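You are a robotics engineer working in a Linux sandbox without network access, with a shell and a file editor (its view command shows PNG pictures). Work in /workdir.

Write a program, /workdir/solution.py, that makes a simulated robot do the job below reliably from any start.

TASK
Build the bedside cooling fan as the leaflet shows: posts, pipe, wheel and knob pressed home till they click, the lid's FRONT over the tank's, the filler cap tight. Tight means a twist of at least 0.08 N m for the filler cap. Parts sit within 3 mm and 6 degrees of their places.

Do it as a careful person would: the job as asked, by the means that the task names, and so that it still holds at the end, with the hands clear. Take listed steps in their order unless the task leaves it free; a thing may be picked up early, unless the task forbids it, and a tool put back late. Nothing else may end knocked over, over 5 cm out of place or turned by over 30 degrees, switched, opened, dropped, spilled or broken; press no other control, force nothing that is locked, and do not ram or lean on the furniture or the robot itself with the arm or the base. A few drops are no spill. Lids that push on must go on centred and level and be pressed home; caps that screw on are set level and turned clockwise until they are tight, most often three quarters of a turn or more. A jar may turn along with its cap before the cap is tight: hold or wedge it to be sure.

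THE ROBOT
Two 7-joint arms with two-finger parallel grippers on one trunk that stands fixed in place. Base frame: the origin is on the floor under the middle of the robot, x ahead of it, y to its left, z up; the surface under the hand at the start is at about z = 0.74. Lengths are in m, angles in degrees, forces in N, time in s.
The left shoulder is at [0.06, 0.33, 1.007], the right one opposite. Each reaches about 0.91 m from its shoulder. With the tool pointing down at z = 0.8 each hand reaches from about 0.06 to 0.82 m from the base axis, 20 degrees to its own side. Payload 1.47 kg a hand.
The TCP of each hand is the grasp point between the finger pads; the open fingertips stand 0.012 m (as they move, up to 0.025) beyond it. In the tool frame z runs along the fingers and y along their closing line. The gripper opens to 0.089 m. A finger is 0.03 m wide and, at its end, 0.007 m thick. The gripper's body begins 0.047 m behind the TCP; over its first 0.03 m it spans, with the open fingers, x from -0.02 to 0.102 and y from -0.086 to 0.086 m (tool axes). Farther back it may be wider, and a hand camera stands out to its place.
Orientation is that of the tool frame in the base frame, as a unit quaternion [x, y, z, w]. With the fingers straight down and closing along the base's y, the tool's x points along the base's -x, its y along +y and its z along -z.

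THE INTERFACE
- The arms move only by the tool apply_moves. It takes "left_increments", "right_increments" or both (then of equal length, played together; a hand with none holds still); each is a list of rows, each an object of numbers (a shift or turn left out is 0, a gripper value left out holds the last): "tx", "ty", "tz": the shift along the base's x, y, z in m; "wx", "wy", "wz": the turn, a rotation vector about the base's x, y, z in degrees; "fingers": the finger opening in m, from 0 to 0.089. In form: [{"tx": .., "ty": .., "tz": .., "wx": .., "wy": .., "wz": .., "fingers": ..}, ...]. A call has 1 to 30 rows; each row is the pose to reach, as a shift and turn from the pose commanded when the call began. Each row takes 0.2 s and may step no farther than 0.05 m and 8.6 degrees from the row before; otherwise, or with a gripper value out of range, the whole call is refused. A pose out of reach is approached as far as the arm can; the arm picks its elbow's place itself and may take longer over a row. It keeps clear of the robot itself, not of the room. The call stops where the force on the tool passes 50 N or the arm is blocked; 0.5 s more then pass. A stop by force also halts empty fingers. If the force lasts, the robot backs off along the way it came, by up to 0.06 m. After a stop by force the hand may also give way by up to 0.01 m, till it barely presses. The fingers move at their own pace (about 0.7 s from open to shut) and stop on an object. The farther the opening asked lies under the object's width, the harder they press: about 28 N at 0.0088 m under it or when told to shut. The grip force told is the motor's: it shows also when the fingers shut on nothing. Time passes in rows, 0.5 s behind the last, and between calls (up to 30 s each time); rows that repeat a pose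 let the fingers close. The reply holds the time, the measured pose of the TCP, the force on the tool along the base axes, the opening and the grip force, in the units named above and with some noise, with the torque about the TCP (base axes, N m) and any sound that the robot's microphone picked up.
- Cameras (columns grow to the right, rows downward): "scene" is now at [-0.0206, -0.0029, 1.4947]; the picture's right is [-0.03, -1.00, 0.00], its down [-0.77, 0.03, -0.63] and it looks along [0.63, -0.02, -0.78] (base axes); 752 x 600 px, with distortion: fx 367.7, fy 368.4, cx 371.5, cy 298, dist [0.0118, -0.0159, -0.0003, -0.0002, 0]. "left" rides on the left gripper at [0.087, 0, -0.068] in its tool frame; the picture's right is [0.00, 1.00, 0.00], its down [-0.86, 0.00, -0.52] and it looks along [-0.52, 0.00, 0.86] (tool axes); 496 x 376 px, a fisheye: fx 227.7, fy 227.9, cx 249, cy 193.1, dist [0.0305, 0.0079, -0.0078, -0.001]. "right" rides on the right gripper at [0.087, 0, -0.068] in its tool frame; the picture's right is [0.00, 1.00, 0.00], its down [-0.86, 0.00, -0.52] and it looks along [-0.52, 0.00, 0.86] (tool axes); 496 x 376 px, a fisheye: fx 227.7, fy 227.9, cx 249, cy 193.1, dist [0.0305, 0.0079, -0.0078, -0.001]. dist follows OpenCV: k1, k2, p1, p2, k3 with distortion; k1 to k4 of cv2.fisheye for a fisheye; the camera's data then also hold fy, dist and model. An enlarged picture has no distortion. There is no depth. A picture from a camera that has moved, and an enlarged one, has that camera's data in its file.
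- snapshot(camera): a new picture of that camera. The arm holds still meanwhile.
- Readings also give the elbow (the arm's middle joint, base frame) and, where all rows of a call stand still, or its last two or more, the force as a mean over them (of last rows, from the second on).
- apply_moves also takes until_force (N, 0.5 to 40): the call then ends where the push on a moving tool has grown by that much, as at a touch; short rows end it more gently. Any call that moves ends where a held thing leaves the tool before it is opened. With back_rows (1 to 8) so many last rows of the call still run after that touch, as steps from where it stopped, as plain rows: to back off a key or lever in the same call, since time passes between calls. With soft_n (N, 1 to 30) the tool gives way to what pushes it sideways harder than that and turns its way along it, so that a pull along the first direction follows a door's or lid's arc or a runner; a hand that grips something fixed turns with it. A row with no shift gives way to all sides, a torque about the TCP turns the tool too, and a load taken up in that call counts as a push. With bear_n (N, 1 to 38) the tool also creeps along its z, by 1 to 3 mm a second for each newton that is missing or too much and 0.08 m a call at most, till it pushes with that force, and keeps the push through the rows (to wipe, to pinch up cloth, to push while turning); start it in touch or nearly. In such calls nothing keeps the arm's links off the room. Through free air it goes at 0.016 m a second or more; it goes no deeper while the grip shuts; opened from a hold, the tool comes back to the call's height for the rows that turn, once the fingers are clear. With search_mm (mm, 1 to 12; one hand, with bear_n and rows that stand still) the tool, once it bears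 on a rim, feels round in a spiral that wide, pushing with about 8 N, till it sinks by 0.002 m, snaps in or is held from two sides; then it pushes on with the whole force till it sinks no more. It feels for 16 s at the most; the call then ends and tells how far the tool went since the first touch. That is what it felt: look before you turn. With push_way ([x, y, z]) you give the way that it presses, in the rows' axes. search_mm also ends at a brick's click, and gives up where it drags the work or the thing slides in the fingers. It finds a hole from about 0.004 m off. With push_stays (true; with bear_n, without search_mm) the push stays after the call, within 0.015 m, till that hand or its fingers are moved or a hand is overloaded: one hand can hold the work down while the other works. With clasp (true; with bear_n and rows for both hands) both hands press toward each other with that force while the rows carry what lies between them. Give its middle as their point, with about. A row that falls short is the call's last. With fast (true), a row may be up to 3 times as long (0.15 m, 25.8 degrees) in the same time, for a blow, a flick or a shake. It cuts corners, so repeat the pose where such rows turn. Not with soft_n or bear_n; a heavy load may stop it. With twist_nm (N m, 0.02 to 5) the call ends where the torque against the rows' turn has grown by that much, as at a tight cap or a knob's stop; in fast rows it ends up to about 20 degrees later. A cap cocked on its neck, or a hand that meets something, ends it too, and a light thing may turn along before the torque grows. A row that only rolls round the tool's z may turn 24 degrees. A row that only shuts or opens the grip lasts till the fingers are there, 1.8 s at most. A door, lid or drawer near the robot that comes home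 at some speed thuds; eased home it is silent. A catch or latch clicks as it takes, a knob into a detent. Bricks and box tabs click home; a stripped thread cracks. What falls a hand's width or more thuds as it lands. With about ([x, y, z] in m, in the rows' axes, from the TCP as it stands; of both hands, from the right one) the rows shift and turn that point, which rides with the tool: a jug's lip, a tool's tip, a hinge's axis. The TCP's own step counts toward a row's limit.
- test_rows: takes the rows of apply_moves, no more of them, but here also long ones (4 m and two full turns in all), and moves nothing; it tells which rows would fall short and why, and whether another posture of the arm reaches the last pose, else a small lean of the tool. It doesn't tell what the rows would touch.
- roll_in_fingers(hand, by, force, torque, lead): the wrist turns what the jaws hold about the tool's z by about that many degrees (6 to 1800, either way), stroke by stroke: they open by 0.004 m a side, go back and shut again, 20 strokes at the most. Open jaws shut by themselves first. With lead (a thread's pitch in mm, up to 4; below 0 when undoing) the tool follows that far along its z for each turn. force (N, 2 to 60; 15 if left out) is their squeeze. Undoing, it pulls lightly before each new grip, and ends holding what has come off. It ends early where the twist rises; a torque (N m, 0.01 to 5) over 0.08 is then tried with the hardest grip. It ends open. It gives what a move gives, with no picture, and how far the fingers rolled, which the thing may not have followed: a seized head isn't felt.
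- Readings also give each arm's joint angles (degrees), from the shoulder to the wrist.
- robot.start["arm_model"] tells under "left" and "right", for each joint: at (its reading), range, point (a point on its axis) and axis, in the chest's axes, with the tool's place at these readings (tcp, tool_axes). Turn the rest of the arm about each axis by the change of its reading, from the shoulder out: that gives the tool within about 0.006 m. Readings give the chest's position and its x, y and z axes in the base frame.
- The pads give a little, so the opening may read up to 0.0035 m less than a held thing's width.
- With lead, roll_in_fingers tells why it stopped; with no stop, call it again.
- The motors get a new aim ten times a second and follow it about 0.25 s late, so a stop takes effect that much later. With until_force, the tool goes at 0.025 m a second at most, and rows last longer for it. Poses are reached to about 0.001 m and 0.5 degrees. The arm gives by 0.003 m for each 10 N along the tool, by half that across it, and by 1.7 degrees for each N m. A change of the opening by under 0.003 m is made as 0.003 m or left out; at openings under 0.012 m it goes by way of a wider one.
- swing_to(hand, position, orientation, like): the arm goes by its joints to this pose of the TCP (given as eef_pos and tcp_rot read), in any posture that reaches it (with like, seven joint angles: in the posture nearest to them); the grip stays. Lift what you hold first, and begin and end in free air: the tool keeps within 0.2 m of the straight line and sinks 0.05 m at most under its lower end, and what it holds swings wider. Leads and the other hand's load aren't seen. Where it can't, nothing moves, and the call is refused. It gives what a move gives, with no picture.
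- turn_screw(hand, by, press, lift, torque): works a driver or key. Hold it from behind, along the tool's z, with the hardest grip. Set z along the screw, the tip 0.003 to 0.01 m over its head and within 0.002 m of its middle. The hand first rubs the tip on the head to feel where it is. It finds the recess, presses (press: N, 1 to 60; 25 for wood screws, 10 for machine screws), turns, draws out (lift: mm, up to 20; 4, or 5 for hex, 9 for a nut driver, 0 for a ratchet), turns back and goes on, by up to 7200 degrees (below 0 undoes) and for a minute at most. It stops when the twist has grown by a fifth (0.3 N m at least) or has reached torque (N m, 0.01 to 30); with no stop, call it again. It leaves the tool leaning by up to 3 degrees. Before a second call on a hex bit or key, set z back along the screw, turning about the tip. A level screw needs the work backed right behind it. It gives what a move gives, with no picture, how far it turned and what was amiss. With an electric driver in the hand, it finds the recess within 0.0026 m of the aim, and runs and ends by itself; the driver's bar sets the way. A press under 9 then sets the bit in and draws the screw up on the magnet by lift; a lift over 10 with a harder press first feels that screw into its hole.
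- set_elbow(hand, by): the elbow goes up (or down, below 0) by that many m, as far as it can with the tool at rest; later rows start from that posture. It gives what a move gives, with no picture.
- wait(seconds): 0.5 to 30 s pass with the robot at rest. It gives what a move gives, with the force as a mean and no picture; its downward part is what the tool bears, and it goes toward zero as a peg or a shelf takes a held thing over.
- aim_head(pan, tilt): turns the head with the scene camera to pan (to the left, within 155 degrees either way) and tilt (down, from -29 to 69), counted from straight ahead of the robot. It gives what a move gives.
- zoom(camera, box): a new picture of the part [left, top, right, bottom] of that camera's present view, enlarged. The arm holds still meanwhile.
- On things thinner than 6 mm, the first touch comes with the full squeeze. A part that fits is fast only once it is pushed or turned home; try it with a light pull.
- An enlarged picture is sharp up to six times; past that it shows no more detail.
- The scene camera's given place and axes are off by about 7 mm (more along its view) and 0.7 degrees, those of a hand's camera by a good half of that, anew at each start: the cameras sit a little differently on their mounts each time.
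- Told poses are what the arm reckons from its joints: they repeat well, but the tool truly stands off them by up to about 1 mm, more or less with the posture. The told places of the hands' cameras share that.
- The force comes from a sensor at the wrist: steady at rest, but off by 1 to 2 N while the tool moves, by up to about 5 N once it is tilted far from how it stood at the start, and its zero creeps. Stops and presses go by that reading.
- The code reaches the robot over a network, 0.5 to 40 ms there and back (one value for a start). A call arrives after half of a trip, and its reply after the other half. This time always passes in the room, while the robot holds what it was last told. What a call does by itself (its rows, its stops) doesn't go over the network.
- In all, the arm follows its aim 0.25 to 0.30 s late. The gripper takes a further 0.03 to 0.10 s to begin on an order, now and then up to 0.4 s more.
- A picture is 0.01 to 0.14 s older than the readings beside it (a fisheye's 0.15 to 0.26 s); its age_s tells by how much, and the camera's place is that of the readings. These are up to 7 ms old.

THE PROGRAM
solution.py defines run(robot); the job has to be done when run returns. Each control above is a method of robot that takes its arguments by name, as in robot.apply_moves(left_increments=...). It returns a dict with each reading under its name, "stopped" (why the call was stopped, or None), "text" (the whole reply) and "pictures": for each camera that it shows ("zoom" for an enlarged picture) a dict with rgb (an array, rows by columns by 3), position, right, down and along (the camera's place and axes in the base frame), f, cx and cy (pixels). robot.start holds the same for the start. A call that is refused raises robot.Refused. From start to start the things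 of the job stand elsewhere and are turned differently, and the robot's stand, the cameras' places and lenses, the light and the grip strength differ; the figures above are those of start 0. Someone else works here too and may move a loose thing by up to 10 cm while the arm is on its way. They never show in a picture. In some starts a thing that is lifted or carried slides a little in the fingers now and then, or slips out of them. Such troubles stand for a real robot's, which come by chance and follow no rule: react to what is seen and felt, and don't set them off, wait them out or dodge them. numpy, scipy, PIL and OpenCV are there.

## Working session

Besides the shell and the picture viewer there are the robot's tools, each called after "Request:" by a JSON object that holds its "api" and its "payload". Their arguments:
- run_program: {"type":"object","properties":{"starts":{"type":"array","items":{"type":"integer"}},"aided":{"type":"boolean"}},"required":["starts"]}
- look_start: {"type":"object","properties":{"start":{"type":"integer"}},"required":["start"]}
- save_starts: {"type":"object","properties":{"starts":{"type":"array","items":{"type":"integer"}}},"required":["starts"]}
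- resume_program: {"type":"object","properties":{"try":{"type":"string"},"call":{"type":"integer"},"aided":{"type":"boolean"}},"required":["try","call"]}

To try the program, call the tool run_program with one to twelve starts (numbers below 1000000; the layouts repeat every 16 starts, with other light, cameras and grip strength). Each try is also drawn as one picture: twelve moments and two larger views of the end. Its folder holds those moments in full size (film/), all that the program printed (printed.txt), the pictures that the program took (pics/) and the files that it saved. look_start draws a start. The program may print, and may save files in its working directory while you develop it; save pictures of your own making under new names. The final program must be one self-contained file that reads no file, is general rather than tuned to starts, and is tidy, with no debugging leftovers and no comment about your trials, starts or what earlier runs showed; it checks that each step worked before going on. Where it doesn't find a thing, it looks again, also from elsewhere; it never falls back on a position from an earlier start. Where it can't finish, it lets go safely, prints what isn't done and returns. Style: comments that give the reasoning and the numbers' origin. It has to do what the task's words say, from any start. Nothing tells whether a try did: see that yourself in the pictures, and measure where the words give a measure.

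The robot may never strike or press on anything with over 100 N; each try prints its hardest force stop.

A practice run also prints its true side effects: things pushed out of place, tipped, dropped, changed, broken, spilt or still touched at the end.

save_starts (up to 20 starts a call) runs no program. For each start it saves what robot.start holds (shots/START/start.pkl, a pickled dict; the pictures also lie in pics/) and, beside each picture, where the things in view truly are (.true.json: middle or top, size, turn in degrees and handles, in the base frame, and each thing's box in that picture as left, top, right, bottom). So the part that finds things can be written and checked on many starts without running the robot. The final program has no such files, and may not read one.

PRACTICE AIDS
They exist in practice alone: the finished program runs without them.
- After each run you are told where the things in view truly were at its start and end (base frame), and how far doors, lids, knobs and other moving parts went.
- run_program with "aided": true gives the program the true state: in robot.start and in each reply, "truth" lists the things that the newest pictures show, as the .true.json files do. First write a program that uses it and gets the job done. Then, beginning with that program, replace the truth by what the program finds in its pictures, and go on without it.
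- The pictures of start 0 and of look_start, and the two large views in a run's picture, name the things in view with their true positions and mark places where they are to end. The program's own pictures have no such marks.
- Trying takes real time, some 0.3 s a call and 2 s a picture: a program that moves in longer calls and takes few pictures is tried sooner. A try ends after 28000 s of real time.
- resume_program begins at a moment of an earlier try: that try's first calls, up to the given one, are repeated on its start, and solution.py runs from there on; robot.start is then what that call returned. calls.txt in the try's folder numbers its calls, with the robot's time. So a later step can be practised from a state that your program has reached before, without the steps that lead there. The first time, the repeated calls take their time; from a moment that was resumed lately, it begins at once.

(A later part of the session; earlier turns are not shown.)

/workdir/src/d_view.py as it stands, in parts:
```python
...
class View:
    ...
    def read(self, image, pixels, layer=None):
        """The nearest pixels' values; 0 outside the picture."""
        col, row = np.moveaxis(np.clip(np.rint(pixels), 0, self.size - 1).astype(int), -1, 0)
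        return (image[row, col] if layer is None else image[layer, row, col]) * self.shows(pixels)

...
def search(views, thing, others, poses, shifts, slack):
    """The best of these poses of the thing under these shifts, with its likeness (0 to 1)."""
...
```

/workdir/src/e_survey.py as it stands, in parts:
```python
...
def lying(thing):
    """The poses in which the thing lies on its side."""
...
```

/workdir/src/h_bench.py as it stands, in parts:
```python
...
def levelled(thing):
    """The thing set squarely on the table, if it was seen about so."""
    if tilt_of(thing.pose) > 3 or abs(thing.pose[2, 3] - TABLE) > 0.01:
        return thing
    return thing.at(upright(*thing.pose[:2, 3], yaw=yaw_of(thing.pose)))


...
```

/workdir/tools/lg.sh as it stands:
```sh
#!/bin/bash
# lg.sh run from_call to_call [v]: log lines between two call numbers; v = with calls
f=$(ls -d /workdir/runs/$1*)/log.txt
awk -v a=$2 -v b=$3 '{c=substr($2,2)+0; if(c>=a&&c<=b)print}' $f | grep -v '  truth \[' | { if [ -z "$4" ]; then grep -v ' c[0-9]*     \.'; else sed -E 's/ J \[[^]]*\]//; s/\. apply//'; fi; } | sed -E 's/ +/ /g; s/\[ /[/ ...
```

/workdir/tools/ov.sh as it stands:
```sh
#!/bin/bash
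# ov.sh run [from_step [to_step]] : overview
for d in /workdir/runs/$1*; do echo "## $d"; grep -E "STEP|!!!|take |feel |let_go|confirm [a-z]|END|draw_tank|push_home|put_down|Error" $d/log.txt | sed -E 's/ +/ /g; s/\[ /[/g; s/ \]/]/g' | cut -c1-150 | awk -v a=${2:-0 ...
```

```bash
cd /workdir && tools/ov.sh 018_start48 18 19; tools/ov.sh 018_start51 13 16 | cut -c1-2500; tools/ov.sh 018_start57 13 16 | cut -c1-2500;  tools/ov.sh 018_start62 13 16 | cut -c1-1500; tools/ov.sh 018_start69 13 16 | cut -c1-1500
```

```text
## /workdir/runs/018_start48

1457.9 c703  18 knob real 2068 | c706 take knob right merit 2.00 lean 0.00 [0. 0. 30.03] | c712 !!! TROUBLE the fingers missed it | c721 take knob right merit 2.00 lean 0.00 [0. 0. 30.03] | c728 !!! TROUBLE it has slipped out of the fingers | c737 take knob right merit 2.00 lean 0.00 [0. 0. 30.03] | c744 !!! TROUBLE it has slipped out of the fingers | c753 take knob right merit 1.82 lean 15.00 [-5.73 0. 32.38] | c776 feel 0 [0. 0. 0.] high 14.19 | c786 feel 1 [2. 0. 0.] high 13.45 | c798 feel 2 [0.62 1.9 0.] high 13.75 | c806 feel 3 [-1.62 1.18 0.] high 14.05 | c814 feel 4 [-1.62 -1.18 0.] high 14.45 | c826 feel 5 [0.62 -1.9 0.] high 14.49 | c834 feel 6 [4. 0. 0.] high 13.29 | c842 feel 7 [2.83 2.83 0.] high 13.89 | c850 feel 8 [0. 4. 0.] high 14.09 | c860 feel 9 [-2.83 2.83 0.] high 14.08 | c868 feel 10 [-4. 0. 0.] high 14.48 | c875 feel 11 [-2.83 -2.83 0.] high 14.48 | c883 feel 12 [-0. -4. 0.] high 14.08 | c894 feel 13 [2.83 -2.83 0.] high 13.25 | c895 !!! TROUBLE it does not find its way in | c920 feel 0 [0. 0. 0.] high 14.47 | c933 feel 1 [2. 0. 0.] high 13.50 | c942 feel 2 [0.62 1.9 0.] high 14.00 | c950 feel 3 [-1.62 1.18 0.] high 14.40 | c959 feel 4 [-1.62 -1.18 0.] high 14.40 | c971 feel 5 [0.62 -1.9 0.] high 14.56 |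 c979 feel 6 [4. 0. 0.] high 13.26 | c990 feel 7 [2.83 2.83 0.] high 13.86 | c997 feel 8 [0. 4. 0.] high 13.66 | c1007 feel 9 [-2.83 2.83 0.] high 14.32 | c1017 feel 10 [-4. 0. 0.] high 14.22 | c1024 feel 11 [-2.83 -2.83 0.] high 14.42 | c1032 feel 12 [-0. -4. 0.] high 13.82 | c1042 feel 13 [2.83 -2.83 0.] high 13.02 | c1043 !!! TROUBLE it does not find its way in | c1066 feel 0 [0. 0. 0.] high 14.09 | c1077 feel 1 [2. 0. 0.] high 13.55 | c1085 feel 2 [0.62 1.9 0.] high 13.65 | c1095 feel 3 [-1.62 1.18 0.] high 13.95 | c1104 feel 4 [-1.62 -1.18 0.] high 13.95 | c1115 feel 5 [0.62 -1.9 0.] high 13.75 | c1123 feel 6 [4. 0. 0.] high 12.95 | c1132 feel 7 [2.83 2.83 0.] high 13.25 | c1140 feel 8 [0. 4. 0.] high 13.45 | c1150 feel 9 [-2.83 2.83 0.] high 13.97 | c1157 feel 10 [-4. 0. 0.] high 14.17 | c1167 feel 11 [-2.83 -2.83 0.] high 13.97 | c1175 feel 12 [-0. -4. 0.] high 13.37 | c1189 feel 13 [2.83 -2.83 0.] high 12.98 | c1190 !!! TROUBLE it does not find its way in | c1191 put_down | c1195 let_go knob [312.05 339.62 -163.19]  | c1199 END real 3359 | 
## /workdir/runs/018_start51

1114.0 c538  13 panel real 1665 | c544 take panel left merit 1.72 lean 5.00 [-1.54 0. 128.65] | c566 feel 0 [-0. 0. 0.] high 6.57 | c566 let_go panel [-0.49 0.33 6.57]  | c574 confirm panel 0.75 [0. -0.06 -0.27] [0.12 -0.07 -0.06] | 
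1183.7 c574  14 panel real 1735 | c580 !!! TROUBLE no grip suits both its place and its seat | c586 draw_tank_near | c595 !!! TROUBLE no grip suits both its place and its seat | c601 draw_tank_near | c610 !!! TROUBLE no grip suits both its place and its seat | c616 draw_tank_near | c625 !!! TROUBLE no grip suits both its place and its seat | c631 draw_tank_near | c640 !!! TROUBLE no grip suits both its place and its seat | c646 draw_tank_near | c655 take panel left merit 1.71 lean 5.00 [-1.54 0. 128.65] | c676 feel 0 [0. -0. 0.] high 5.96 | c676 let_go panel [-0.17 -0.42 5.96]  | c684 confirm panel 0.89 [0. 0.08 0.] [0.07 0.05 -0.02] | 
1523.8 c684  15 panel real 2145 | c690 take panel left merit 1.70 lean 5.00 [-1.54 0. 128.65] | c699 !!! TROUBLE it has slipped out of the fingers | c711 take panel left merit 1.70 lean 5.00 [-1.54 0. 128.65] | c736 feel 0 [0. -0. 0.] high 8.08 | c739 let_go panel [0.37 -0.95 -1.11]  | c747 confirm panel 0.84 [0. -0.04 0.51] [0.21 0.17 -0.19] | 
1639.9 c747  16 grille real 2276 | c753 take grille left merit 1.94 lean 5.00 [-1.54 0. 128.65] | c775 feel 0 [-0. 0. 0.] high 104.73 | c784 feel 1 [-1.2 0.06 -0.] high 104.45 | c792 feel 2 [-2.38 0.72 -0.] high 103.95 | c800 feel 3 [-3.59 0.49 -0.] high 103.85 | c810 feel 4 [-4.81 -0.25 -0.] high 103.75 | c819 feel 5 [-6.02 -0.43 -0.01] high 103.51 | c829 feel 6 [-4.8 0.2 -0.] high 103.71 | c837 feel 7 [-5.97 1.17 -0.01] high 103.51 | c847 feel 8 [-7.15 1.56 -0.01] high 102.71 | c856 feel 9 [-8.37 1.18 -0.01] high 103.14 | c866 feel 10 [-9.6 0.27 -0.01] high 102.34 | c873 feel 11 [-10.83 -0.62 -0.01] high 102.94 | c880 feel 12 [-12.04 -0.94 -0.01] high 102.14 | c892 feel 13 [-13.22 -0.49 -0.01] high 101.65 | c895 !!! TROUBLE it does not find its way in | c918 feel 0 [-0. 0. 0.] high 105.17 | c927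 feel 1 [-1.2 0.06 -0.] high 105.00 | c935 feel 2 [-2.38 0.72 -0.] high 105.10 | c943 feel 3 [-3.59 0.49 -0.] high 104.40 | c952 feel 4 [-4.81 -0.25 -0.] high 104.70 | c963 feel 5 [-6.02 -0.43 -0.01] high 103.62 | c972 feel 6 [-7.19 0.27 -0.01] high 103.62 | c980 feel 7 [-8.36 1.24 -0.01] high 103.42 | c989 feel 8 [-9.55 1.64 -0.01] high 103.32 | c1001 feel 9 [-10.77 1.26 -0.01] high 103.70 | c1009 feel 10 [-12. 0.34 -0.01] high 103.10 | c1017 feel 11 [-13.22 -0.55 -0.01] high 102.50 | c1024 feel 12 [-14.44 -0.87 -0.01] high 102.60 | c1034 feel 13 [-15.62 -0.41 -0.01] high 102.18 | c1037 !!! TROUBLE it does not find its way in | c1060 feel 0 [-0. 0. 0.] high 105.72 | c1071 feel 1 [-1.2 0.06 -0.] high 106.29 | c1079 feel 2 [-2.38 0.72 -0.] high 105.19 | c1088 feel 3 [-3.59 0.49 -0.] high 105.29 | c1095 feel 4 [-4.81 -0.25 -0.] high 105.19 | c1103 feel 5 [-6.02 -0.43 -0.] high 105.11 | c1113 feel 6 [-7.19 0.28 -0.01] high 104.51 | c1123 feel 7 [-8.36 1.25 -0.01] high 104.21 | c1133 feel 8 [-9.55 1.65 -0.01] high 103.71 | c1142 feel 9 [-10.76 1.27 -0.01] high 103.74 | c1149 feel 10 [-11.99 0.35 -0.01] high 103.24 | c1159 feel 11 [-13.22 -0.54 -0.01] high 102.74 | c1169 feel 12 [-14.44 -0.86 -0.01] high 102.14 | c1181 feel 13 [-15.62 -0.4 -0.01] high 102.13 | c1184 !!! TROUBLE it does not find its way in | c1205 feel 0 [-0. 0. 0.] high 105.49 | c1216 feel 1 [-1.2 0.06 -0.] high 105.57 | c1226 feel 2 [-2.38 0.72 -0.] high 104.67 | c1233 feel 3 [-3.59 0.49 -0.] high 104.97 | c1240 feel 4 [-4.81 -0.25 -0.] high 104.87 | c1250 feel 5 [-6.02 -0.43 -0.] high 103.97 | c1258 feel 6 [-7.19 0.28 -0.01] high 104.37 | c1268 feel 7 [-8.36 1.25 -0.01] high 103.47 | c1278 feel 8 [-9
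## /workdir/runs/018_start57

1175.5 c547  13 panel real 1786 | c553 take panel left merit 1.77 lean 0.00 [0. 0. 127.67] | c562 !!! TROUBLE it has slipped out of the fingers | c574 take panel left merit 0.82 lean 0.00 [-15. 0. 127.67] | c595 feel 0 [0. 0. 0.] high 114.71 | c603 feel 1 [0.52 1.27 -0.] high 121.60 | c612 feel 2 [0. 2.42 -0.] high 119.20 | c621 feel 3 [-0.62 1.14 -0.] high 121.60 | c633 feel 4 [-0.85 2.32 -0.] high 15.10 | c642 feel 5 [-0.01 1.21 -0.] high 115.63 | c649 feel 6 [1.32 0.15 -0.] high 117.93 | c658 feel 7 [0.9 1.31 -0.] high 115.53 | c666 feel 8 [0.15 0.02 -0.] high 118.03 | c674 feel 9 [-0.96 1.1 -0.] high 115.46 | c682 feel 10 [-1.45 1.04 -0.] high 115.56 | c689 feel 11 [-1.04 -0.12 0.] high 118.06 | c695 feel 12 [-0.29 1.17 -0.] high 114.76 | c707 feel 13 [0.82 0.09 -0.] high 110.93 | c710 !!! TROUBLE it does not find its way in | c732 feel 0 [0. 0. 0.] high 110.97 | c741 feel 1 [0.81 -1.11 0.] high 119.49 | c750 feel 2 [0.58 -2.35 0.] high 116.79 | c759 feel 3 [-0.33 -1.25 0.] high 119.39 | c765 feel 4 [-0.28 -2.45 0.] high 119.19 | c780 feel 5 [0.58 -3.56 0.] high 7.88 | c784 let_go panel [0.9 0.03 3.03]  | c792 confirm panel 0.83 [-0. -0.12 -0.01] [0.28 -0.08 -0.22] | 
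1594.6 c792  14 panel real 2330 | c798 take panel left merit 1.77 lean 0.00 [0. 0. 127.67] | c804 !!! TROUBLE it has slipped out of the fingers | c810 !!! TROUBLE no grip suits both its place and its seat | c813 draw_tank_near | c822 take panel left merit 1.77 lean 0.00 [0. 0. 127.67] | c848 feel 0 [0. 0. 0.] high 7.89 | c852 let_go panel [0.53 0.9 -3.61]  | c860 confirm panel 0.74 [-0.03 0.71 0.57] [0.09 -0.88 -0.46] | 
1737.4 c860  15 panel real 2511 | c866 !!! TROUBLE no grip suits both its place and its seat | c872 draw_tank_near | c881 !!! TROUBLE it is not where it should be | c893 !!! TROUBLE it is not where it should be | c905 !!! TROUBLE it is not where it should be | c917 !!! TROUBLE it is not where it should be | c929 !!! TROUBLE it is not where it should be | c931 END real 2771 | 
## /workdir/runs/018_start62

1134.3 c529  13 panel real 1738 | c535 take panel left merit 1.33 lean 26.00 [-9.61 0. 130.71] | c558 feel 0 [0. 0. 0.] high 5.60 | c558 let_go panel [0.3 -0.03 5.58]  | c566 confirm panel 0.85 [0. -0.11 -0.61] [0.24 -0.09 0.37] | 
1205.9 c566  14 panel real 1817 | c572 take panel left merit 1.55 lean 20.00 [-7.11 0. 130.52] | c594 feel 0 [0. 0. 0.] high 6.34 | c594 let_go panel [0.08 -0.16 6.35]  | c602 confirm panel 0.73 [-0. 0.04 0.27] [0.03 -0.09 -0.07] | 
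1278.8 c602  15 panel real 1899 | c608 take panel left merit 1.70 lean 5.00 [-1.54 0. 128.65] | c633 feel 0 [0. 0. 0.] high 12.88 | c645 feel 1 [1.2 0.02 0.] high 12.87 | c660 feel 2 [2.38 0.7 0.] high 13.37 | c670 !!! TROUBLE it has slipped out of the fingers | c705 !!! TROUBLE the panel is nowhere to be seen | c740 !!! TROUBLE the panel is nowhere to be seen | c775 !!! TROUBLE the panel is nowhere to be seen | c813 !!! TROUBLE it is not where it should be | c848 !!! TROUBLE the panel is nowhere to be seen | c850 END real 2619 | 
## /workdir/runs/018_start69

1135.5 c544  13 panel real 1714 | c550 take panel left merit 1.67 lean 5.00 [-1.54 0. 128.65] | c559 !!! TROUBLE it has slipped out of the fingers | c571 take panel left merit 1.45 lean 5.00 [-1.54 0. 128.65] | c591 feel 0 [0. 0. -0.] high 113.67 | c602 feel 1 [0.67 1.2 0.] high 110.02 | c608 feel 2 [0.2 2.4 0.] high 109.92 | c615 feel 3 [-0.54 3.6 0.] high 109.52 | c624 feel 4 [-0.54 4.8 0.] high 109.12 | c632 feel 5 [0.2 6. 0.] high 107.99 | c640 feel 6 [1.33 7.2 0.] high 107.69 | c647 feel 7 [0.94 8.4 0.] high 107.29 | c653 feel 8 [-0.01 9.6 0.] high 106.69 | c668 feel 9 [-0.95 10.8 0.] high 96.44 | c677 feel 10 [-1.34 12. 0.] high 95.74 | c690 feel 11 [-0.95 10.8 0.] high 96.24 | c697 feel 12 [-0.01 12. 0.] high 97.24 | c707 feel 13 [0.93 13.2 0.] high 93.17 | c710 !!! TROUBLE it does not find its way in | c737 feel 0 [0. 0. 0.] high 52.67 | c754 feel 1 [0.67 -1.2 -0.] high 32.05 | c760 feel 2 [0.22 -2.4 0.] high 119.35 | c766 feel 3 [-0.53 -1.2 0.] high 119.35 | c775 feel 4 [-0.54 -0. 0.] high 119.85 | c784 feel 5 [0.2 1.2 -0.] high 120.69 | c792 feel 6 [1.33 2.4 -0.] high 119.79 | c800 feel 7 [0.93 3.6 -0.] high 119.79 | c806 feel 8 [-0. 2.4 -0.] high 120.29 | c815 feel 9 [-0.95 3.6 -0.] high 120.12 | c823 feel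 10 [-1.35 4.8 -0.] high 121.82 | c831 feel 11 [-0.96 6. -0.] high 123.82 | c839 feel 12 [-0.02 4.8 -0.] high 123.12 | c849 feel 13 [0.93 3.6 -0.] high 119.77 | c852 !!! TROUBLE it does not find its way in | c875 feel 0 [0. 0. -0.] high 122.37 | c884 feel 1 [0.71 
```

```bash
cd /workdir; tools/lg.sh 018_start48 744 778; ls runs/018_start48/ | grep knob | head -30 | tr '\n' ' '; tools/lg.sh 018_start51 747 776
```

```text
1551.6 c744 !!! TROUBLE it has slipped out of the fingers
1551.6 c744 back_off
1553.6 c745 survey
1559.4 c750 locate#192 leaflet (12, 12, 0) L 0.77 [0.83 0.72] d [-0.13 -0.03 0.03] [0. 0. -0.06] at [879.17 -49.08 741.48] 0.7s
1559.4 c750 locate#193 tank (12, 12, 0) L 0.79 [0.82 0.77] d [-0.03 0.04 -0.51] [-0.03 -0.02 -0.] at [537.04 41.28 739.49] 0.7s
1559.4 c750 locate#194 knob (12, 12, 0) L 0.10 [0.2 0.] d [3.95 0.22 0.1] [-0. 0. -0.01] at [646.92 -362.92 740.12] 0.1s
1559.4 c750 find knob 1 0.73 [784.31 -349.28 740.21]
1559.4 c750 locate#195 cap (12, 12, 0) L 0.86 [0.78 0.93] d [-0. -0. -0.01] [-0. -0.01 -0.] at [518.14 -224.86 739.99] 0.1s
1573.7 c753 locate#196 knob (25, 25, 0) L 0.74 [0.67 0.81] d [-4.76 -0.21 0.02] [0. 0. 0.] at [779.55 -349.49 740.02] 0.2s
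1573.7 c753 locate#197 knob (4, 4, 0) L 0.74 [0.67 0.81] d [-0.04 1.78 0.] [0. 0. -0.] at [779.51 -347.71 740.] 0.1s
1573.7 c753 take knob right merit 1.82 lean 15.00 [-5.73 0. 32.38]
1586.3 c760 deliver
1593.2 c763 locate#198 knob (0, 0, 12) L 0.77 [0.66 0.88] d [0.5 0.09 4.42] [0.01 -0. -0.] at [481.99 4.55 961.81] 0.2s
1593.2 c763 locate#199 knob (6, 0, 12) L 0.78 [0.67 0.89] d [2.39 0.11 1.75] [0.02 -0.15 0.] at [480.49 3.37 959.14] 0.4s
1595.5 c765 locate#200 lid (10, 10, 0) L 0.82 [0.76 0.87] d [-0.69 -1.31 0.23] [-0.01 -0.02 0.23] at [536.36 39.96 892.23] 0.3s
1601.3 c769 locate#201 lid (3, 3, 0) L 0.81 [0.82 0.79] d [-0.41 -0.7 0.36] [-0.01 -0.03 0.1] at [536.02 39.25 892.36] 0.3s
1605.6 c772 press 9 4.00
1611.2 c776 feel 0 [0. 0. 0.] high 14.19
v051_knob.jpg v087_knob.jpg v097_knob.jpg v178_knob.jpg v179_knob.jpg v182_knob.jpg v184_knob.jpg v185_knob.jpg v188_knob.jpg v190_knob.jpg v191_knob.jpg v194_knob.jpg v196_knob.jpg v197_knob.jpg v198_knob.jpg v199_knob.jpg v202_knob.jpg v203_knob.jpg v204_knob.jpg v205_knob.jpg v209_knob.jpg v210_knob.jpg v213_knob.jpg v214_knob.jpg v215_knob.jpg v216_knob.jpg v220_knob.jpg v221_knob.jpg v224_knob.jpg v225_knob.jpg 1639.9 c747 locate#247 panel (0, 5, 12) L 0.84 [0.88 1.] d [0. -0.04 0.51] [0.21 0.17 -0.19] at [605.7 119.99 780.43] 0.3s
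1639.9 c747 confirm panel 0.84 [0. -0.04 0.51] [0.21 0.17 -0.19]
1639.9 c747 === STEP 16 grille real 2276
1649.9 c753 locate#248 grille (25, 25, 0) L 0.61 [0.52 0.64] d [-6.83 0.3 -0.03] [-0.01 0.07 2.22] at [695.45 257.94 745.97] 0.6s
1649.9 c753 locate#249 grille (4, 5, 0) L 0.69 [0.63 0.78] d [0.6 -2.11 -0.15] [-3.5 0.01 -1.61] at [695.58 252.18 745.96] 0.3s
1649.9 c753 take grille left merit 1.94 lean 5.00 [-1.54 0. 128.65]
1661.8 c759 deliver
1668.5 c764 locate#250 grille (0, 0, 12) L 0.61 [0.7 0.53] d [0.13 -0.15 -1.61] [0.01 -0.11 0.07] at [535.97 193.97 919.91] 0.3s
1668.5 c764 locate#251 grille (6, 0, 12) L 0.71 [0.7 0.95] d [13.92 0.12 -3.76] [0.02 -11. -0.12] at [510.93 194.31 918.83] 0.6s
1671.3 c766 locate#252 tank (10, 10, 0) L 0.71 [0.71 0.71] d [-0.59 0.12 0.2] [-0.02 -0.11 -0.09] at [533.12 121.99 740.2] 0.5s
1676.6 c770 locate#253 tank (3, 3, 0) L 0.59 [0.7 0.47] d [0.1 -0.46 0.12] [-0.01 -0.06 -0.09] at [533.29 121.51 740.12] 0.4s
1686.1 c775 feel 0 [-0. 0. 0.] high 104.73
```

```bash
cd /workdir && cat tools/mont.py; python3 tools/mont.py tmp/a.png 4 330 runs/018_start48/v191_knob.jpg runs/018_start48/v197_knob.jpg runs/018_start48/v194_knob.jpg runs/018_start48/v198_knob.jpg; python3 tools/mont.py tmp/b.png 1 900 runs/018_start51/v250_grille.jpg runs/018_start51/v251_grille.jpg
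```

```text
import sys, cv2, numpy as np
# mont.py out cols cellw files...
out, cols, w = sys.argv[1], int(sys.argv[2]), int(sys.argv[3])
ims=[]
for f in sys.argv[4:]:
    im=cv2.imread(f); s=w/im.shape[1]
    im=cv2.resize(im,None,fx=s,fy=s,interpolation=cv2.INTER_AREA if s<1 else cv2.INTER_CUBIC)
    cv2.putText(im,f.split('/')[-1][:-4],(3,14),0,0.45,(0,255,255),1); ims.append(im)
h=max(i.shape[0] for i in ims); rows=(len(ims)+cols-1)//cols
M=np.zeros((rows*h,cols*w,3),np.uint8)
for k,i in enumerate(ims): M[k//cols*h:k//cols*h+i.shape[0],k%cols*w:k%cols*w+min(w,i.shape[1])]=i[:,:w]
cv2.imwrite(out,M)
```

View /workdir/tmp/a.png

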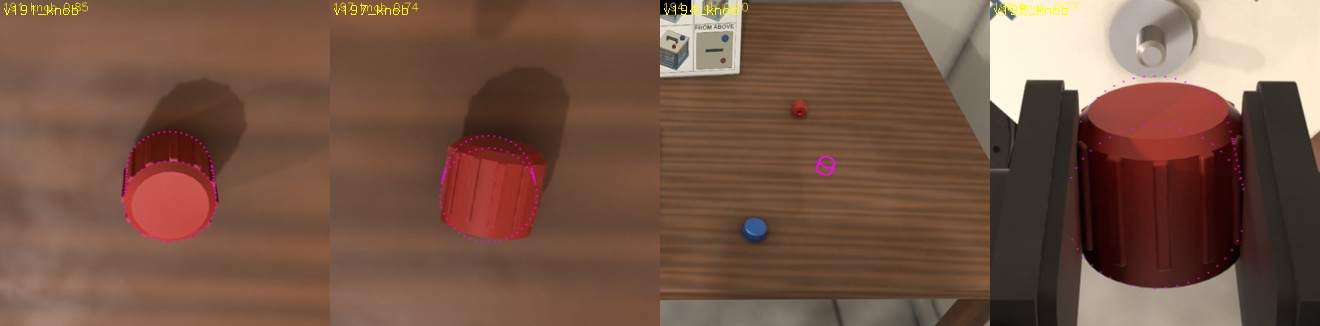

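View /workdir/tmp/b.png

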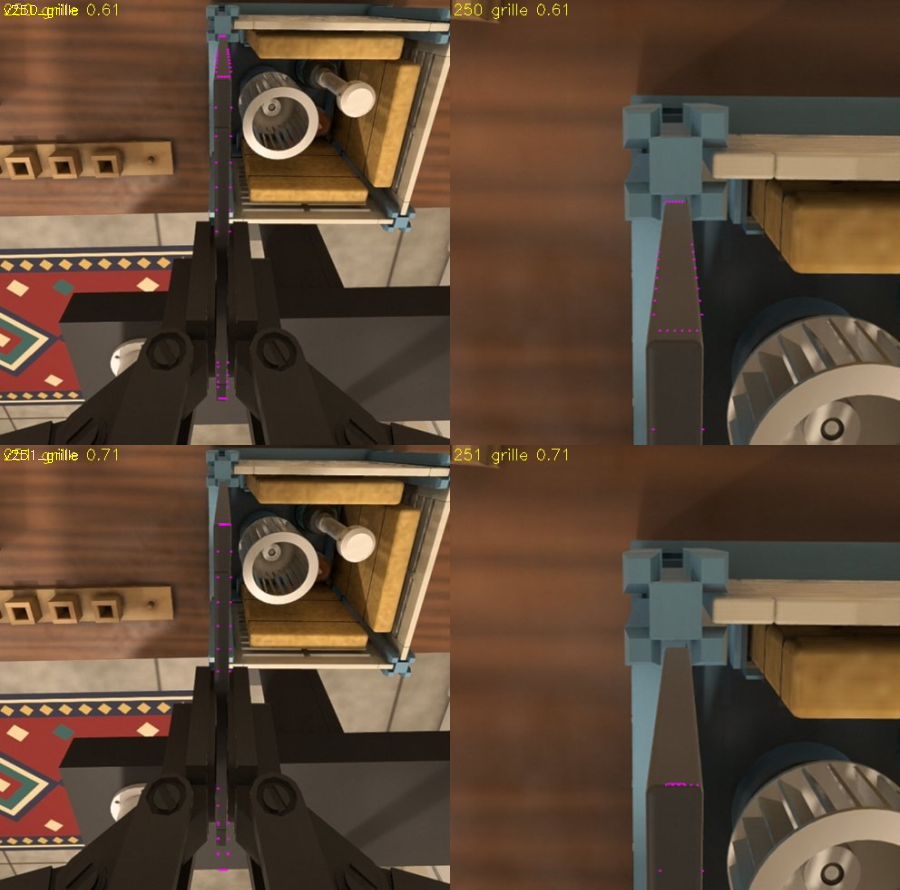

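```bash
cd /workdir
tools/lg.sh 018_start57 547 596; tools/lg.sh 018_start69 544 592
```

```text
1175.5 c547 confirm
1175.5 c547 === STEP 13 panel real 1786
1185.7 c553 locate#135 panel (25, 25, 0) L 0.70 [0.62 0.78] d [-1.76 4.01 -0.39] [0.01 -0.02 0.08] at [670.23 258.66 745.61] 1.0s
1185.7 c553 locate#136 panel (4, 5, 0) L 0.74 [0.69 0.9] d [0.06 -2.37 -0.13] [-2.22 -0.01 -0.06] at [669.9 253.99 745.91] 0.7s
1185.7 c553 take panel left merit 1.77 lean 0.00 [0. 0. 127.67]
1201.8 c562 !!! TROUBLE it has slipped out of the fingers
1201.8 c562 back_off
1203.9 c563 survey
1211.0 c568 locate#137 leaflet (12, 12, 0) L 0.65 [0.62 0.68] d [0.33 -3.42 -0.01] [-0.01 -0. -0.03] at [849.18 -27.78 740.19] 0.7s
1211.0 c568 find leaflet 21 0.67 [848.51 -24.03 740.37]
1211.0 c568 locate#138 tank (12, 12, 0) L 0.75 [0.71 0.79] d [3.43 -1.03 -1.12] [0.14 0.09 -0.03] at [485.4 29.49 738.87] 0.5s
1211.0 c568 locate#139 lid (12, 12, 0) L 0.83 [0.71 0.95] d [0.01 -0.02 -0.29] [0.06 0.08 0.09] at [610.08 -349.84 739.71] 0.1s
1211.0 c568 locate#140 panel rack (12, 12, 0) L 0.60 [0.59 0.61] d [0.07 0.38 -0.03] [-0.06 -0. -0.01] at [667.17 198.18 739.95] 0.1s
1211.0 c568 find panel rack 60 0.60 [676.36 238.25 740.]
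1211.0 c568 locate#141 knob (12, 12, 0) L 0.81 [0.71 0.91] d [0.03 0.02 0.] [0.01 -0. 0.] at [449.56 -434.75 740.] 0.0s
1211.0 c568 locate#142 cap (12, 12, 0) L 0.82 [0.71 0.93] d [0.04 0.03 -0.04] [-0. 0. -0.] at [414.49 -354.17 739.96] 0.0s
1211.0 c568 locate#143 panel (12, 12, 0) L 0.78 [0.66 0.9] d [1.4 -0.26 0.04] [-0.01 0.01 0.37] at [671.31 253.73 745.95] 0.0s
1252.4 c574 locate#144 panel (25, 25, 0) L 0.60 [0.49 0.71] d [-6.87 11.31 0.12] [-0.02 -0.03 1.75] at [664.48 265.01 740.12] 1.3s
1252.4 c574 locate#145 panel (4, 5, 0) L 0.60 [0.54 0.72] d [-0.26 -1.57 -0.02] [-1.18 0. -0.48] at [664.08 262.23 739.99] 0.8s
1252.4 c574 take panel left merit 0.82 lean 0.00 [-15. 0. 127.67]
1265.3 c580 deliver
1273.3 c585 locate#146 panel (0, 0, 12) L 0.63 [0.24 0.97] d [0.13 0.07 2.75] [-0.01 -0.04 0.01] at [556.21 37.99 924.58] 0.5s
1273.3 c585 locate#147 panel (6, 0, 12) L 0.80 [0.81 0.91] d [-3.79 0.16 3.17] [-0.01 -2.45 0.02] at [556.29 36.57 925.05] 0.5s
1276.3 c587 locate#148 tank (10, 10, 0) L 0.77 [0.76 0.77] d [-2.88 0.87 0.28] [-0.05 -0. -0.02] at [482.52 30.29 740.28] 0.4s
1281.0 c591 locate#149 tank (3, 3, 0) L 0.78 [0.78 0.78] d [-0.37 0.41 0.03] [-0.06 0.01 -0.] at [482.13 30.63 740.03] 0.6s
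1288.6 c595 feel 0 [0. 0. 0.] high 114.71
1135.5 c544 confirm
1135.5 c544 === STEP 13 panel real 1714
1146.1 c550 locate#148 panel (25, 25, 0) L 0.70 [0.75 0.45] d [-5.41 4.98 -0.53] [0.03 -0.02 0.73] at [628.58 197.02 745.47] 0.8s
1146.1 c550 locate#149 panel (4, 5, 0) L 0.72 [0.77 0.49] d [0.08 -1.2 -0.23] [-1.09 -0.01 0.19] at [627.52 194.94 745.77] 0.3s
1146.1 c550 take panel left merit 1.67 lean 5.00 [-1.54 0. 128.65]
1161.2 c559 !!! TROUBLE it has slipped out of the fingers
1161.2 c559 back_off
1163.3 c560 survey
1170.8 c565 locate#150 leaflet (12, 12, 0) L 0.66 [0.75 0.57] d [2.4 2.23 -0.02] [0.02 -0.01 1.6] at [831.97 -53.77 740.51] 0.9s
1170.8 c565 find leaflet 21 0.67 [820.6 -51.73 740.15]
1170.8 c565 locate#151 tank (12, 12, 0) L 0.73 [0.67 0.78] d [4.46 2.38 -1.12] [0.13 0.04 -0.35] at [482.38 -28.52 738.85] 0.4s
1170.8 c565 locate#152 lid (12, 12, 0) L 0.84 [0.74 0.93] d [0.04 -0.03 -0.08] [0.01 0.04 0.05] at [635.95 -374.99 739.92] 0.1s
1170.8 c565 locate#153 panel rack (12, 12, 0) L 0.62 [0.58 0.67] d [1.94 -0.66 -0.03] [-0.06 -0.01 -0.48] at [607.65 141.81 739.95] 0.0s
1170.8 c565 find panel rack 60 0.64 [626.5 175.01 739.2]
1170.8 c565 locate#154 knob (12, 12, 0) L 0.81 [0.7 0.93] d [0.03 -0.01 -0.02] [0.01 -0. 0.] at [415.34 -391.47 739.98] 0.0s
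1170.8 c565 locate#155 cap (12, 12, 0) L 0.81 [0.72 0.91] d [0. 0.04 -0.05] [0. 0. 0.] at [455.2 -341.49 739.95] 0.0s
1170.8 c565 locate#156 panel (12, 12, 0) L 0.79 [0.71 0.88] d [5.15 -4.26 0.09] [-0.04 -0.01 -0.62] at [632.68 190.65 745.86] 0.0s
1210.0 c571 locate#157 panel (25, 25, 0) L 0.63 [0.57 0.46] d [-8.4 11.36 0.26] [-0.02 0. 2.06] at [624.28 201.99 740.26] 0.6s
1210.0 c571 locate#158 panel (4, 5, 0) L 0.63 [0.58 0.46] d [-0.47 -0.02 0.02] [-0.13 0. 0.01] at [623.79 202.07 740.02] 0.3s
1210.0 c571 take panel left merit 1.45 lean 5.00 [-1.54 0. 128.65]
1222.5 c577 deliver
1230.0 c582 locate#159 panel (0, 0, 12) L 0.64 [0.33 0.97] d [0.2 -0.07 3.63] [-0.01 -0.07 0.05] at [553.68 -28.8 925.46] 0.5s
1230.0 c582 locate#160 panel (6, 0, 12) L 0.76 [0.75 0.93] d [0.76 -0.07 7.76] [0.02 -7.08 -0.12] at [553.66 -20.96 930.04] 0.9s
1233.2 c584 locate#161 tank (10, 10, 0) L 0.78 [0.79 0.78] d [-4. -2.01 0.22] [-0. -0.02 0.39] at [478.41 -30.53 740.22] 0.9s
1238.8 c588 locate#162 tank (3, 3, 0) L 0.83 [0.79 0.87] d [0.07 -0.06 0.04] [0.01 0.02 -0.06] at [478.46 -30.57 740.04] 0.3s
1244.8 c591 feel 0 [0. 0. -0.] high 113.67
```

```bash
cd /workdir
tools/lg.sh 018_start62 602 636 v | cut -c1-150 | tail -26; tools/lg.sh 018_start51 574 586; tools/lg.sh 018_start51 650 655
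```

```text
1293.2 c609 l 3 [693.8 181.6 944.8] F [-0.3, -0.2, -0.2] T [0.03, -0.04, 0.0] w 18.00 
1294.4 c610 l 2 [697. 182.2 919.3] F [0.1, 0.3, 0.1] T [-0.06, 0.02, 0.0] w 18.00 
1297.7 c611 l 12 u [699.9 182.3 873.1] F [-0.3, 0.1, -0.3] T [-0.01, -0.05, 0.01] w 18.00 
1298.6 c612 l 1 [699.9 182.4 875.3] F [-0.3, 0.0, -0.1] T [0.01, -0.04, 0.0] w 18.00 
1300.0 c613 l 1 [700. 182.2 875.] F [-0.4, -0.4, -0.3] T [-0.05, -0.07, 0.02] w 4.30 
1301.8 c614 l 5 [699.9 181.8 915.7] F [-0.2, -0.2, -0.8] T [0.04, -0.03, 0.01] w 4.30 
1301.8 c614 deliver
1305.3 c615 l 12 [574.9 69.7 1050.5] F [-0.3, 0.0, -0.6] T [0.0, -0.05, 0.0] w 4.30 
1308.5 c619 locate#155 panel (0, 0, 12) L 0.52 [0.68 0.4] d [-0.73 0.23 -0.39] [0.01 0.19 -0.09] at [577.81 69.63 920.53] 0.5s
1308.5 c619 locate#156 panel (6, 0, 12) L 0.53 [0.69 0.39] d [-0.87 0.26 -0.03] [0.02 0.25 -0.07] at [578.01 69.6 920.89] 0.6s
1311.3 c621 locate#157 tank (10, 10, 0) L 0.75 [0.74 0.76] d [-0.05 0.46 -0.44] [-0. -0.05 -0.05] at [578.54 -2. 739.56] 0.5s
1313.5 c622 l 1 [573.6 70.4 1051.1] F [-0.4, -0.2, -0.6] T [0.03, -0.05, 0.0] w 4.30 
1315.0 c623 l 3 u [574.6 70.1 1039.6] F [-0.6, 0.0, -0.7] T [0.01, -0.06, 0.03] w 4.30 
1316.5 c625 locate#158 tank (3, 3, 0) L 0.78 [0.73 0.82] d [-0.16 -0.14 -0.37] [0.01 -0.07 0.02] at [578.47 -2.13 739.63] 0.4s
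1318.5 c626 l 1 [573.3 70. 1032.9] F [-0.3, 0.0, -0.5] T [0.0, -0.04, 0.01] w 4.30 
1319.6 c627 l 1 [574.7 70.1 1033.4] F [-0.4, -0.1, -0.4] T [0.02, -0.04, 0.0] w 4.30 
1320.7 c628 l 1 [573.3 69.9 1033.5] F [-0.4, 0.0, -0.4] T [0.0, -0.05, 0.0] w 4.30 
1327.0 c629 l 27 u [573.7 69.6 993.] F [-0.4, -0.2, -0.6] T [0.03, -0.05, 0.01] w 4.30 
1333.0 c630 l 26 u [573.1 69.9 954.7] F [-0.4, -0.2, -0.4] T [0.04, -0.05, 0.01] w 4.30 
1338.5 c631 l 26 u [573.4 69.9 922.5] F [-0.3, -0.5, -0.1] T [0.07, -0.02, 0.01] w 2.50 in row 23 (left hand): TOUCH 
1340.1 c632 l 5 u [573.7 69.8 922.3] F [-0.2, -0.2, 0.3] T [0.03, -0.04, 0.0] w 2.50 in row 3 (left hand): TOUCH 
1341.5 c633 l 2 u [573.4 69.4 922.3] F [-0.1, -0.3, 0.1] T [0.05, -0.01, 0.01] w 2.50 in row 2 (left hand): TOUCH 
1341.5 c633 feel 0 [0. 0. 0.] high 12.88
1342.5 c634 l 1 [573.5 69.9 922.3] F [-1.0, -0.5, 3.3] T [0.05, 0.04, 0.01] w 2.50 
1343.6 c635 l 1 [573.5 69.9 925.2] F [-0.2, -0.3, -0.7] T [0.04, -0.03, 0.0] w 2.50 
1346.0 c636 l 8 [573. 69.2 1033.7] F [-0.1, -0.2, -0.7] T [0.03, 0.0, 0.0] w 2.50 
1183.7 c574 locate#154 panel (0, 5, 12) L 0.75 [0.9 1.] d [0. -0.06 -0.27] [0.12 -0.07 -0.06] at [531.78 49.58 779.82] 0.7s
1183.7 c574 confirm panel 0.75 [0. -0.06 -0.27] [0.12 -0.07 -0.06]
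1183.7 c574 === STEP 14 panel real 1735
1196.5 c580 locate#155 panel (25, 25, 0) L 0.60 [0.56 0.53] d [-12.56 -12.98 -0.05] [0.04 -0.03 0.29] at [705.9 318. 745.95] 0.7s
1196.5 c580 locate#156 panel (4, 5, 0) L 0.67 [0.67 0.62] d [-2.56 1.68 0.02] [2.35 -0.01 1.02] at [703.98 322.47 746.07] 0.6s
1196.5 c580 !!! TROUBLE no grip suits both its place and its seat
1196.5 c580 back_off
1200.5 c581 survey
1207.2 c586 locate#157 leaflet (12, 12, 0) L 0.76 [0.71 0.82] d [-0.3 0.08 0.05] [0. 0. -0.25] at [822.87 78.91 741.25] 0.7s
1207.2 c586 locate#158 tank (12, 12, 0) L 0.75 [0.71 0.79] d [0.5 1.3 0.67] [0.01 -0.34 0.45] at [534.75 122.77 740.73] 0.3s
1207.2 c586 locate#159 lid (12, 12, 0) L 0.69 [0.69 0.7] d [-0.07 -0.37 0.14] [0.02 -0.01 -0.14] at [650.79 -247.85 740.14] 0.1s
1207.2 c586 locate#160 panel rack (12, 12, 0) L 0.64 [0.59 0.69] d [1.43 0.5 0.11] [-0.01 0.01 0.34] at [716.77 312.69 740.11] 0.1s
1207.2 c586 find panel rack 60 0.64 [714.31 309.1 740.29]
1207.2 c586 locate#161 knob (12, 12, 0) L 0.81 [0.72 0.9] d [0.05 0. 0.04] [0. -0. 0.] at [469.28 -266.2 740.04] 0.0s
1207.2 c586 locate#162 cap (12, 12, 0) L 0.84 [0.72 0.96] d [0.01 0.01 0.06] [-0. -0.01 0.] at [419.75 -191.95 740.06] 0.0s
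1207.2 c586 draw_tank_near
1207.2 c586 survey
1461.5 c655 locate#225 panel (25, 25, 0) L 0.59 [0.53 0.54] d [-3.73 -5.92 -0.07] [0. -0.04 2.21] at [703.77 319.62 745.93] 1.5s
1461.5 c655 locate#226 panel (4, 5, 0) L 0.61 [0.51 0.53] d [-0.12 2.26 -0.05] [2.52 -0.01 -0.57] at [704.12 324.48 746.01] 0.4s
1461.5 c655 take panel left merit 1.71 lean 5.00 [-1.54 0. 128.65]
```

```bash
cd /workdir
python3 - <<'EOF'
import glob,re
for f in sorted(glob.glob('/workdir/runs/01[678]_*/log.txt')):
    L=open(f).read().split('\n'); out=[]; first=False
    for i,l in enumerate(L):
        if ' take ' in l: first=True
        m=re.search(r'locate#(\d+) (\w+) \(0, 0, 12\) L (\S+) \[(.*?)\] d \[(.*?)\]',l)
        if m and first:
            n=next(x for x in L[i+1:] if 'locate#' in x); k=re.search(r'\(6, 0, 12\) L (\S+) \[(.*?)\] d \[(.*?)\] \[(.*?)\]',n)
            if not k: continue
            first=False
            d=[float(x) for x in m[5].split()]; e=float(m[4].split()[0])
            if abs(d[2])>2.2 or float(k[1])>float(m[3])+0.05 or e<0.52:
                fe=next((x for x in L[i:] if ' feel ' in x),'').split('high')[-1]
                out.append(f"#{m[1]} {m[2]} e{e} z{d[2]} | e{k[2].split()[0]} d({' '.join(k[3].split())}) th{k[4].split()[1]} high{fe}")
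    if out: print(f.split('/')[-2],'\n  '+'\n  '.join(out))
EOF
for r in 016_start21 017_start21 017_start42 017_start43; do grep -B4 "slipped" runs/$r/log.txt | grep -E "apply" | sed -E 's/ +/ /g; s/\[ /[/g; s/ \]/]/g; s/[JTF] \[[^]]*\]//g' | cut -c1-120; done
```

```text
016_start18 
  #162 grille e0.42 z0.75 | e0.79 d(-4.41 0.95 3.61) th1.02 high 47.24
016_start19 
  #45 motor e0.72 z2.58 | e0.66 d(2.03 1.26 -0.02) th-2.01 high 1.84
016_start28 
  #105 post e0.62 z-9.97 | e0.73 d(-4.46 -0.71 -11.1) th-0.05 high 8.47
  #117 post e0.81 z-2.34 | e0.81 d(-2.29 -0.09 -2.19) th1.56 high 1.10
  #129 panel e0.81 z-3.22 | e0.82 d(-0.71 -0.02 1.99) th-0.34 high 6.25
  #136 panel e0.74 z-5.96 | e0.81 d(-0.64 -0.47 -4.47) th1.68 high 6.00
  #143 panel e0.69 z-5.74 | e0.73 d(0.46 -0.22 -3.88) th0.73 high 6.06
  #163 knob e0.81 z3.28 | e0.83 d(0.34 -0.14 3.04) th0.86 high 3.95
016_start30 
  #184 knob e0.66 z0.54 | e0.75 d(-0.94 0.85 1.4) th0.24 high 2.36
017_start21 
  #152 panel e0.8 z2.83 | e0.8 d(0.19 0.45 1.) th0.61 high 34.57
  #208 cap e0.72 z-4.01 | e0.73 d(-0.23 0.63 -3.83) th0.76 high 0.69
017_start38 
  #45 motor e0.46 z9.6 | e0.76 d(-0.75 0.79 1.81) th0.29 high 9.68
  #150 panel e0.51 z-6.71 | e0.56 d(-7. -0.13 -0.71) th3.99 high 6.03
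017_start40 
  #140 panel e0.74 z-4.61 | e0.67 d(-8.05 0.05 1.66) th3.46 high 6.40
  #154 grille e0.8 z2.85 | e0.8 d(-0.35 0.16 2.96) th-0. high 2.61
017_start42 
  #143 post e0.79 z-12.92 | e0.79 d(-1.76 0.03 -12.29) th0.33 high 2.04
017_start43 
  #193 panel e0.69 z3.57 | e0.66 d(1.56 0.11 -0.77) th-0.12 high 6.42
017_start45 
  #24 basket e0.78 z2.33 | e0.78 d(0.67 0.43 2.12) th-0.25 high -0.53
  #98 pad e0.75 z2.72 | e0.77 d(1.52 -0.14 -0.96) th0.25 high 3.17
  #123 post e0.76 z-2.75 | e0.76 d(-1.58 -0.06 -2.99) th1.67 high 1.24
018_start48 
  #77 wheel e0.42 z8.23 | e0.56 d(0.96 0.2 3.85) th-4.44 high 1.37
  #198 knob e0.66 z4.42 | e0.67 d(2.39 0.11 1.75) th-0.15 high 14.19
018_start49 
  #79 wheel e0.53 z5.26 | e0.75 d(1.3 0.26 -4.02) th1.15 high 9.99
  #119 pad e0.75 z-5.94 | e0.79 d(0.68 -0.32 -9.04) th0.44 high 2.82
  #150 panel e0.81 z4.87 | e0.84 d(-1. 0.12 0.85) th1.13 high 6.79
018_start51 
  #105 pad e0.8 z3.32 | e0.85 d(0.91 -0.39 0.6) th-0.09 high 2.49
  #243 panel e0.66 z-3.49 | e0.7 d(15.59 -0.63 -1.91) th-11.21 high 8.08
  #250 grille e0.7 z-1.61 | e0.7 d(13.92 0.12 -3.76) th-11. high 104.73
018_start55 
  #130 pad e0.76 z3.04 | e0.8 d(2.03 -0.58 -3.06) th0.88 high 3.57
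  #175 panel e0.71 z-4.98 | e0.8 d(-1.48 -0.48 0.88) th1.28 high 5.94
018_start57 
  #92 pad e0.71 z-5.76 | e0.71 d(0.58 -0.17 -5.91) th0.19 high -0.12
  #99 pad e0.8 z-5.61 | e0.8 d(0.18 0.14 -5.56) th0.36 high -0.06
  #125 post e0.62 z-10.89 | e0.66 d(-4.09 -0.06 -10.63) th-3.94 high 10.68
  #146 panel e0.24 z2.75 | e0.81 d(-3.79 0.16 3.17) th-2.45 high 114.71
018_start60 
  #45 motor e0.8 z2.56 | e0.8 d(0.34 -0.04 2.49) th-0.14 high 2.02
  #91 pad e0.78 z2.58 | e0.82 d(2.4 -0.07 -0.53) th0.33 high 2.67
018_start62 
  #123 post e0.73 z-4.65 | e0.73 d(-0.85 0.23 -4.47) th0.38 high 0.70
  #148 panel e0.82 z-5.02 | e0.86 d(-1.63 -0.29 -2.54) th2.73 high 6.34
018_start69 
  #81 wheel e0.77 z-7.15 | e0.77 d(-0.21 0.03 -7.16) th-0.2 high 1.33
  #159 panel e0.33 z3.63 | e0.75 d(0.76 -0.07 7.76) th-7.08 high 113.67
018_start78 
  #155 panel e0.51 z0.29 | e0.56 d(-7.42 -0.01 -1.3) th3.87 high 6.27
 241.9 c138 . apply r 12 u [750.4 -135.3 790.7]   w 53.70  
 242.6 c139 . apply r 1 [750.4 -135.2 789.8]   w 53.70  
 243.5 c140 . apply r 1 [750.9 -135.3 790.]   w 39.40  
 245.0 c141 . apply r 5 [750.6 -135.4 830.5]   w 32.00  
1227.1 c737 . apply r 1 [643.5 -380.7 790.3]   w 28.60  
1227.8 c738 . apply r 1 [644.4 -380.8 789.9]   w 28.60  
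1228.8 c739 . apply r 1 [644.6 -380.4 790.1]   w 13.90  
1230.3 c740 . apply r 5 [645.2 -379.7 830.8]   w 0.00  in row 5 (right hand): the held thing left the tool 
1255.4 c756 . apply r 1 [644.7 -379.3 790.5]   w 13.90  
1256.9 c757 . apply r 5 [645.3 -379.6 830.6]   w 13.90  
1259.0 c758 . apply r 20 [636.9 -336.9 971.7]   w 0.00  in row 7 (right hand): the held thing left the tool {'heard': 't
 396.9 c218 . apply r 1 [748.1 -140. 807.1]   w 56.40  
 398.5 c219 . apply r 5 [747.5 -140.2 846.9]   w 56.40  
 399.8 c220 . apply r 14 [747.4 -140. 928.6]   w 0.00  in row 4 (right hand): the held thing left the tool 
 438.9 c235 . apply r 1 [760.1 -135.4 807.8]   w 56.00  
 440.5 c236 . apply r 5 [760.7 -136.1 847.4]   w 56.00  
 442.9 c237 . apply r 14 [701.2 -74.7 982.5]   w 0.00  in row 8 (right hand): the held thing left the tool {'heard': 'th
 457.3 c239 . apply l 1 [630.4 -66.6 806.]   w 58.10  
 458.9 c240 . apply l 5 [630.1 -66. 846.7]   w 58.10  
 460.4 c241 . apply l 13 [630.4 -66.7 947.9]   w 0.00  in row 4 (left hand): the held thing left the tool 
 523.0 c267 . apply r 1 [713.5 -100.1 783.7]   w 57.70  
 524.6 c268 . apply r 5 [713.5 -100.3 824.2]   w 57.70  
 527.6 c269 . apply r 25 [632.6 -16.8 967.6]   w 0.00  in row 13 (right hand): the held thing left the tool {'heard': 't
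```

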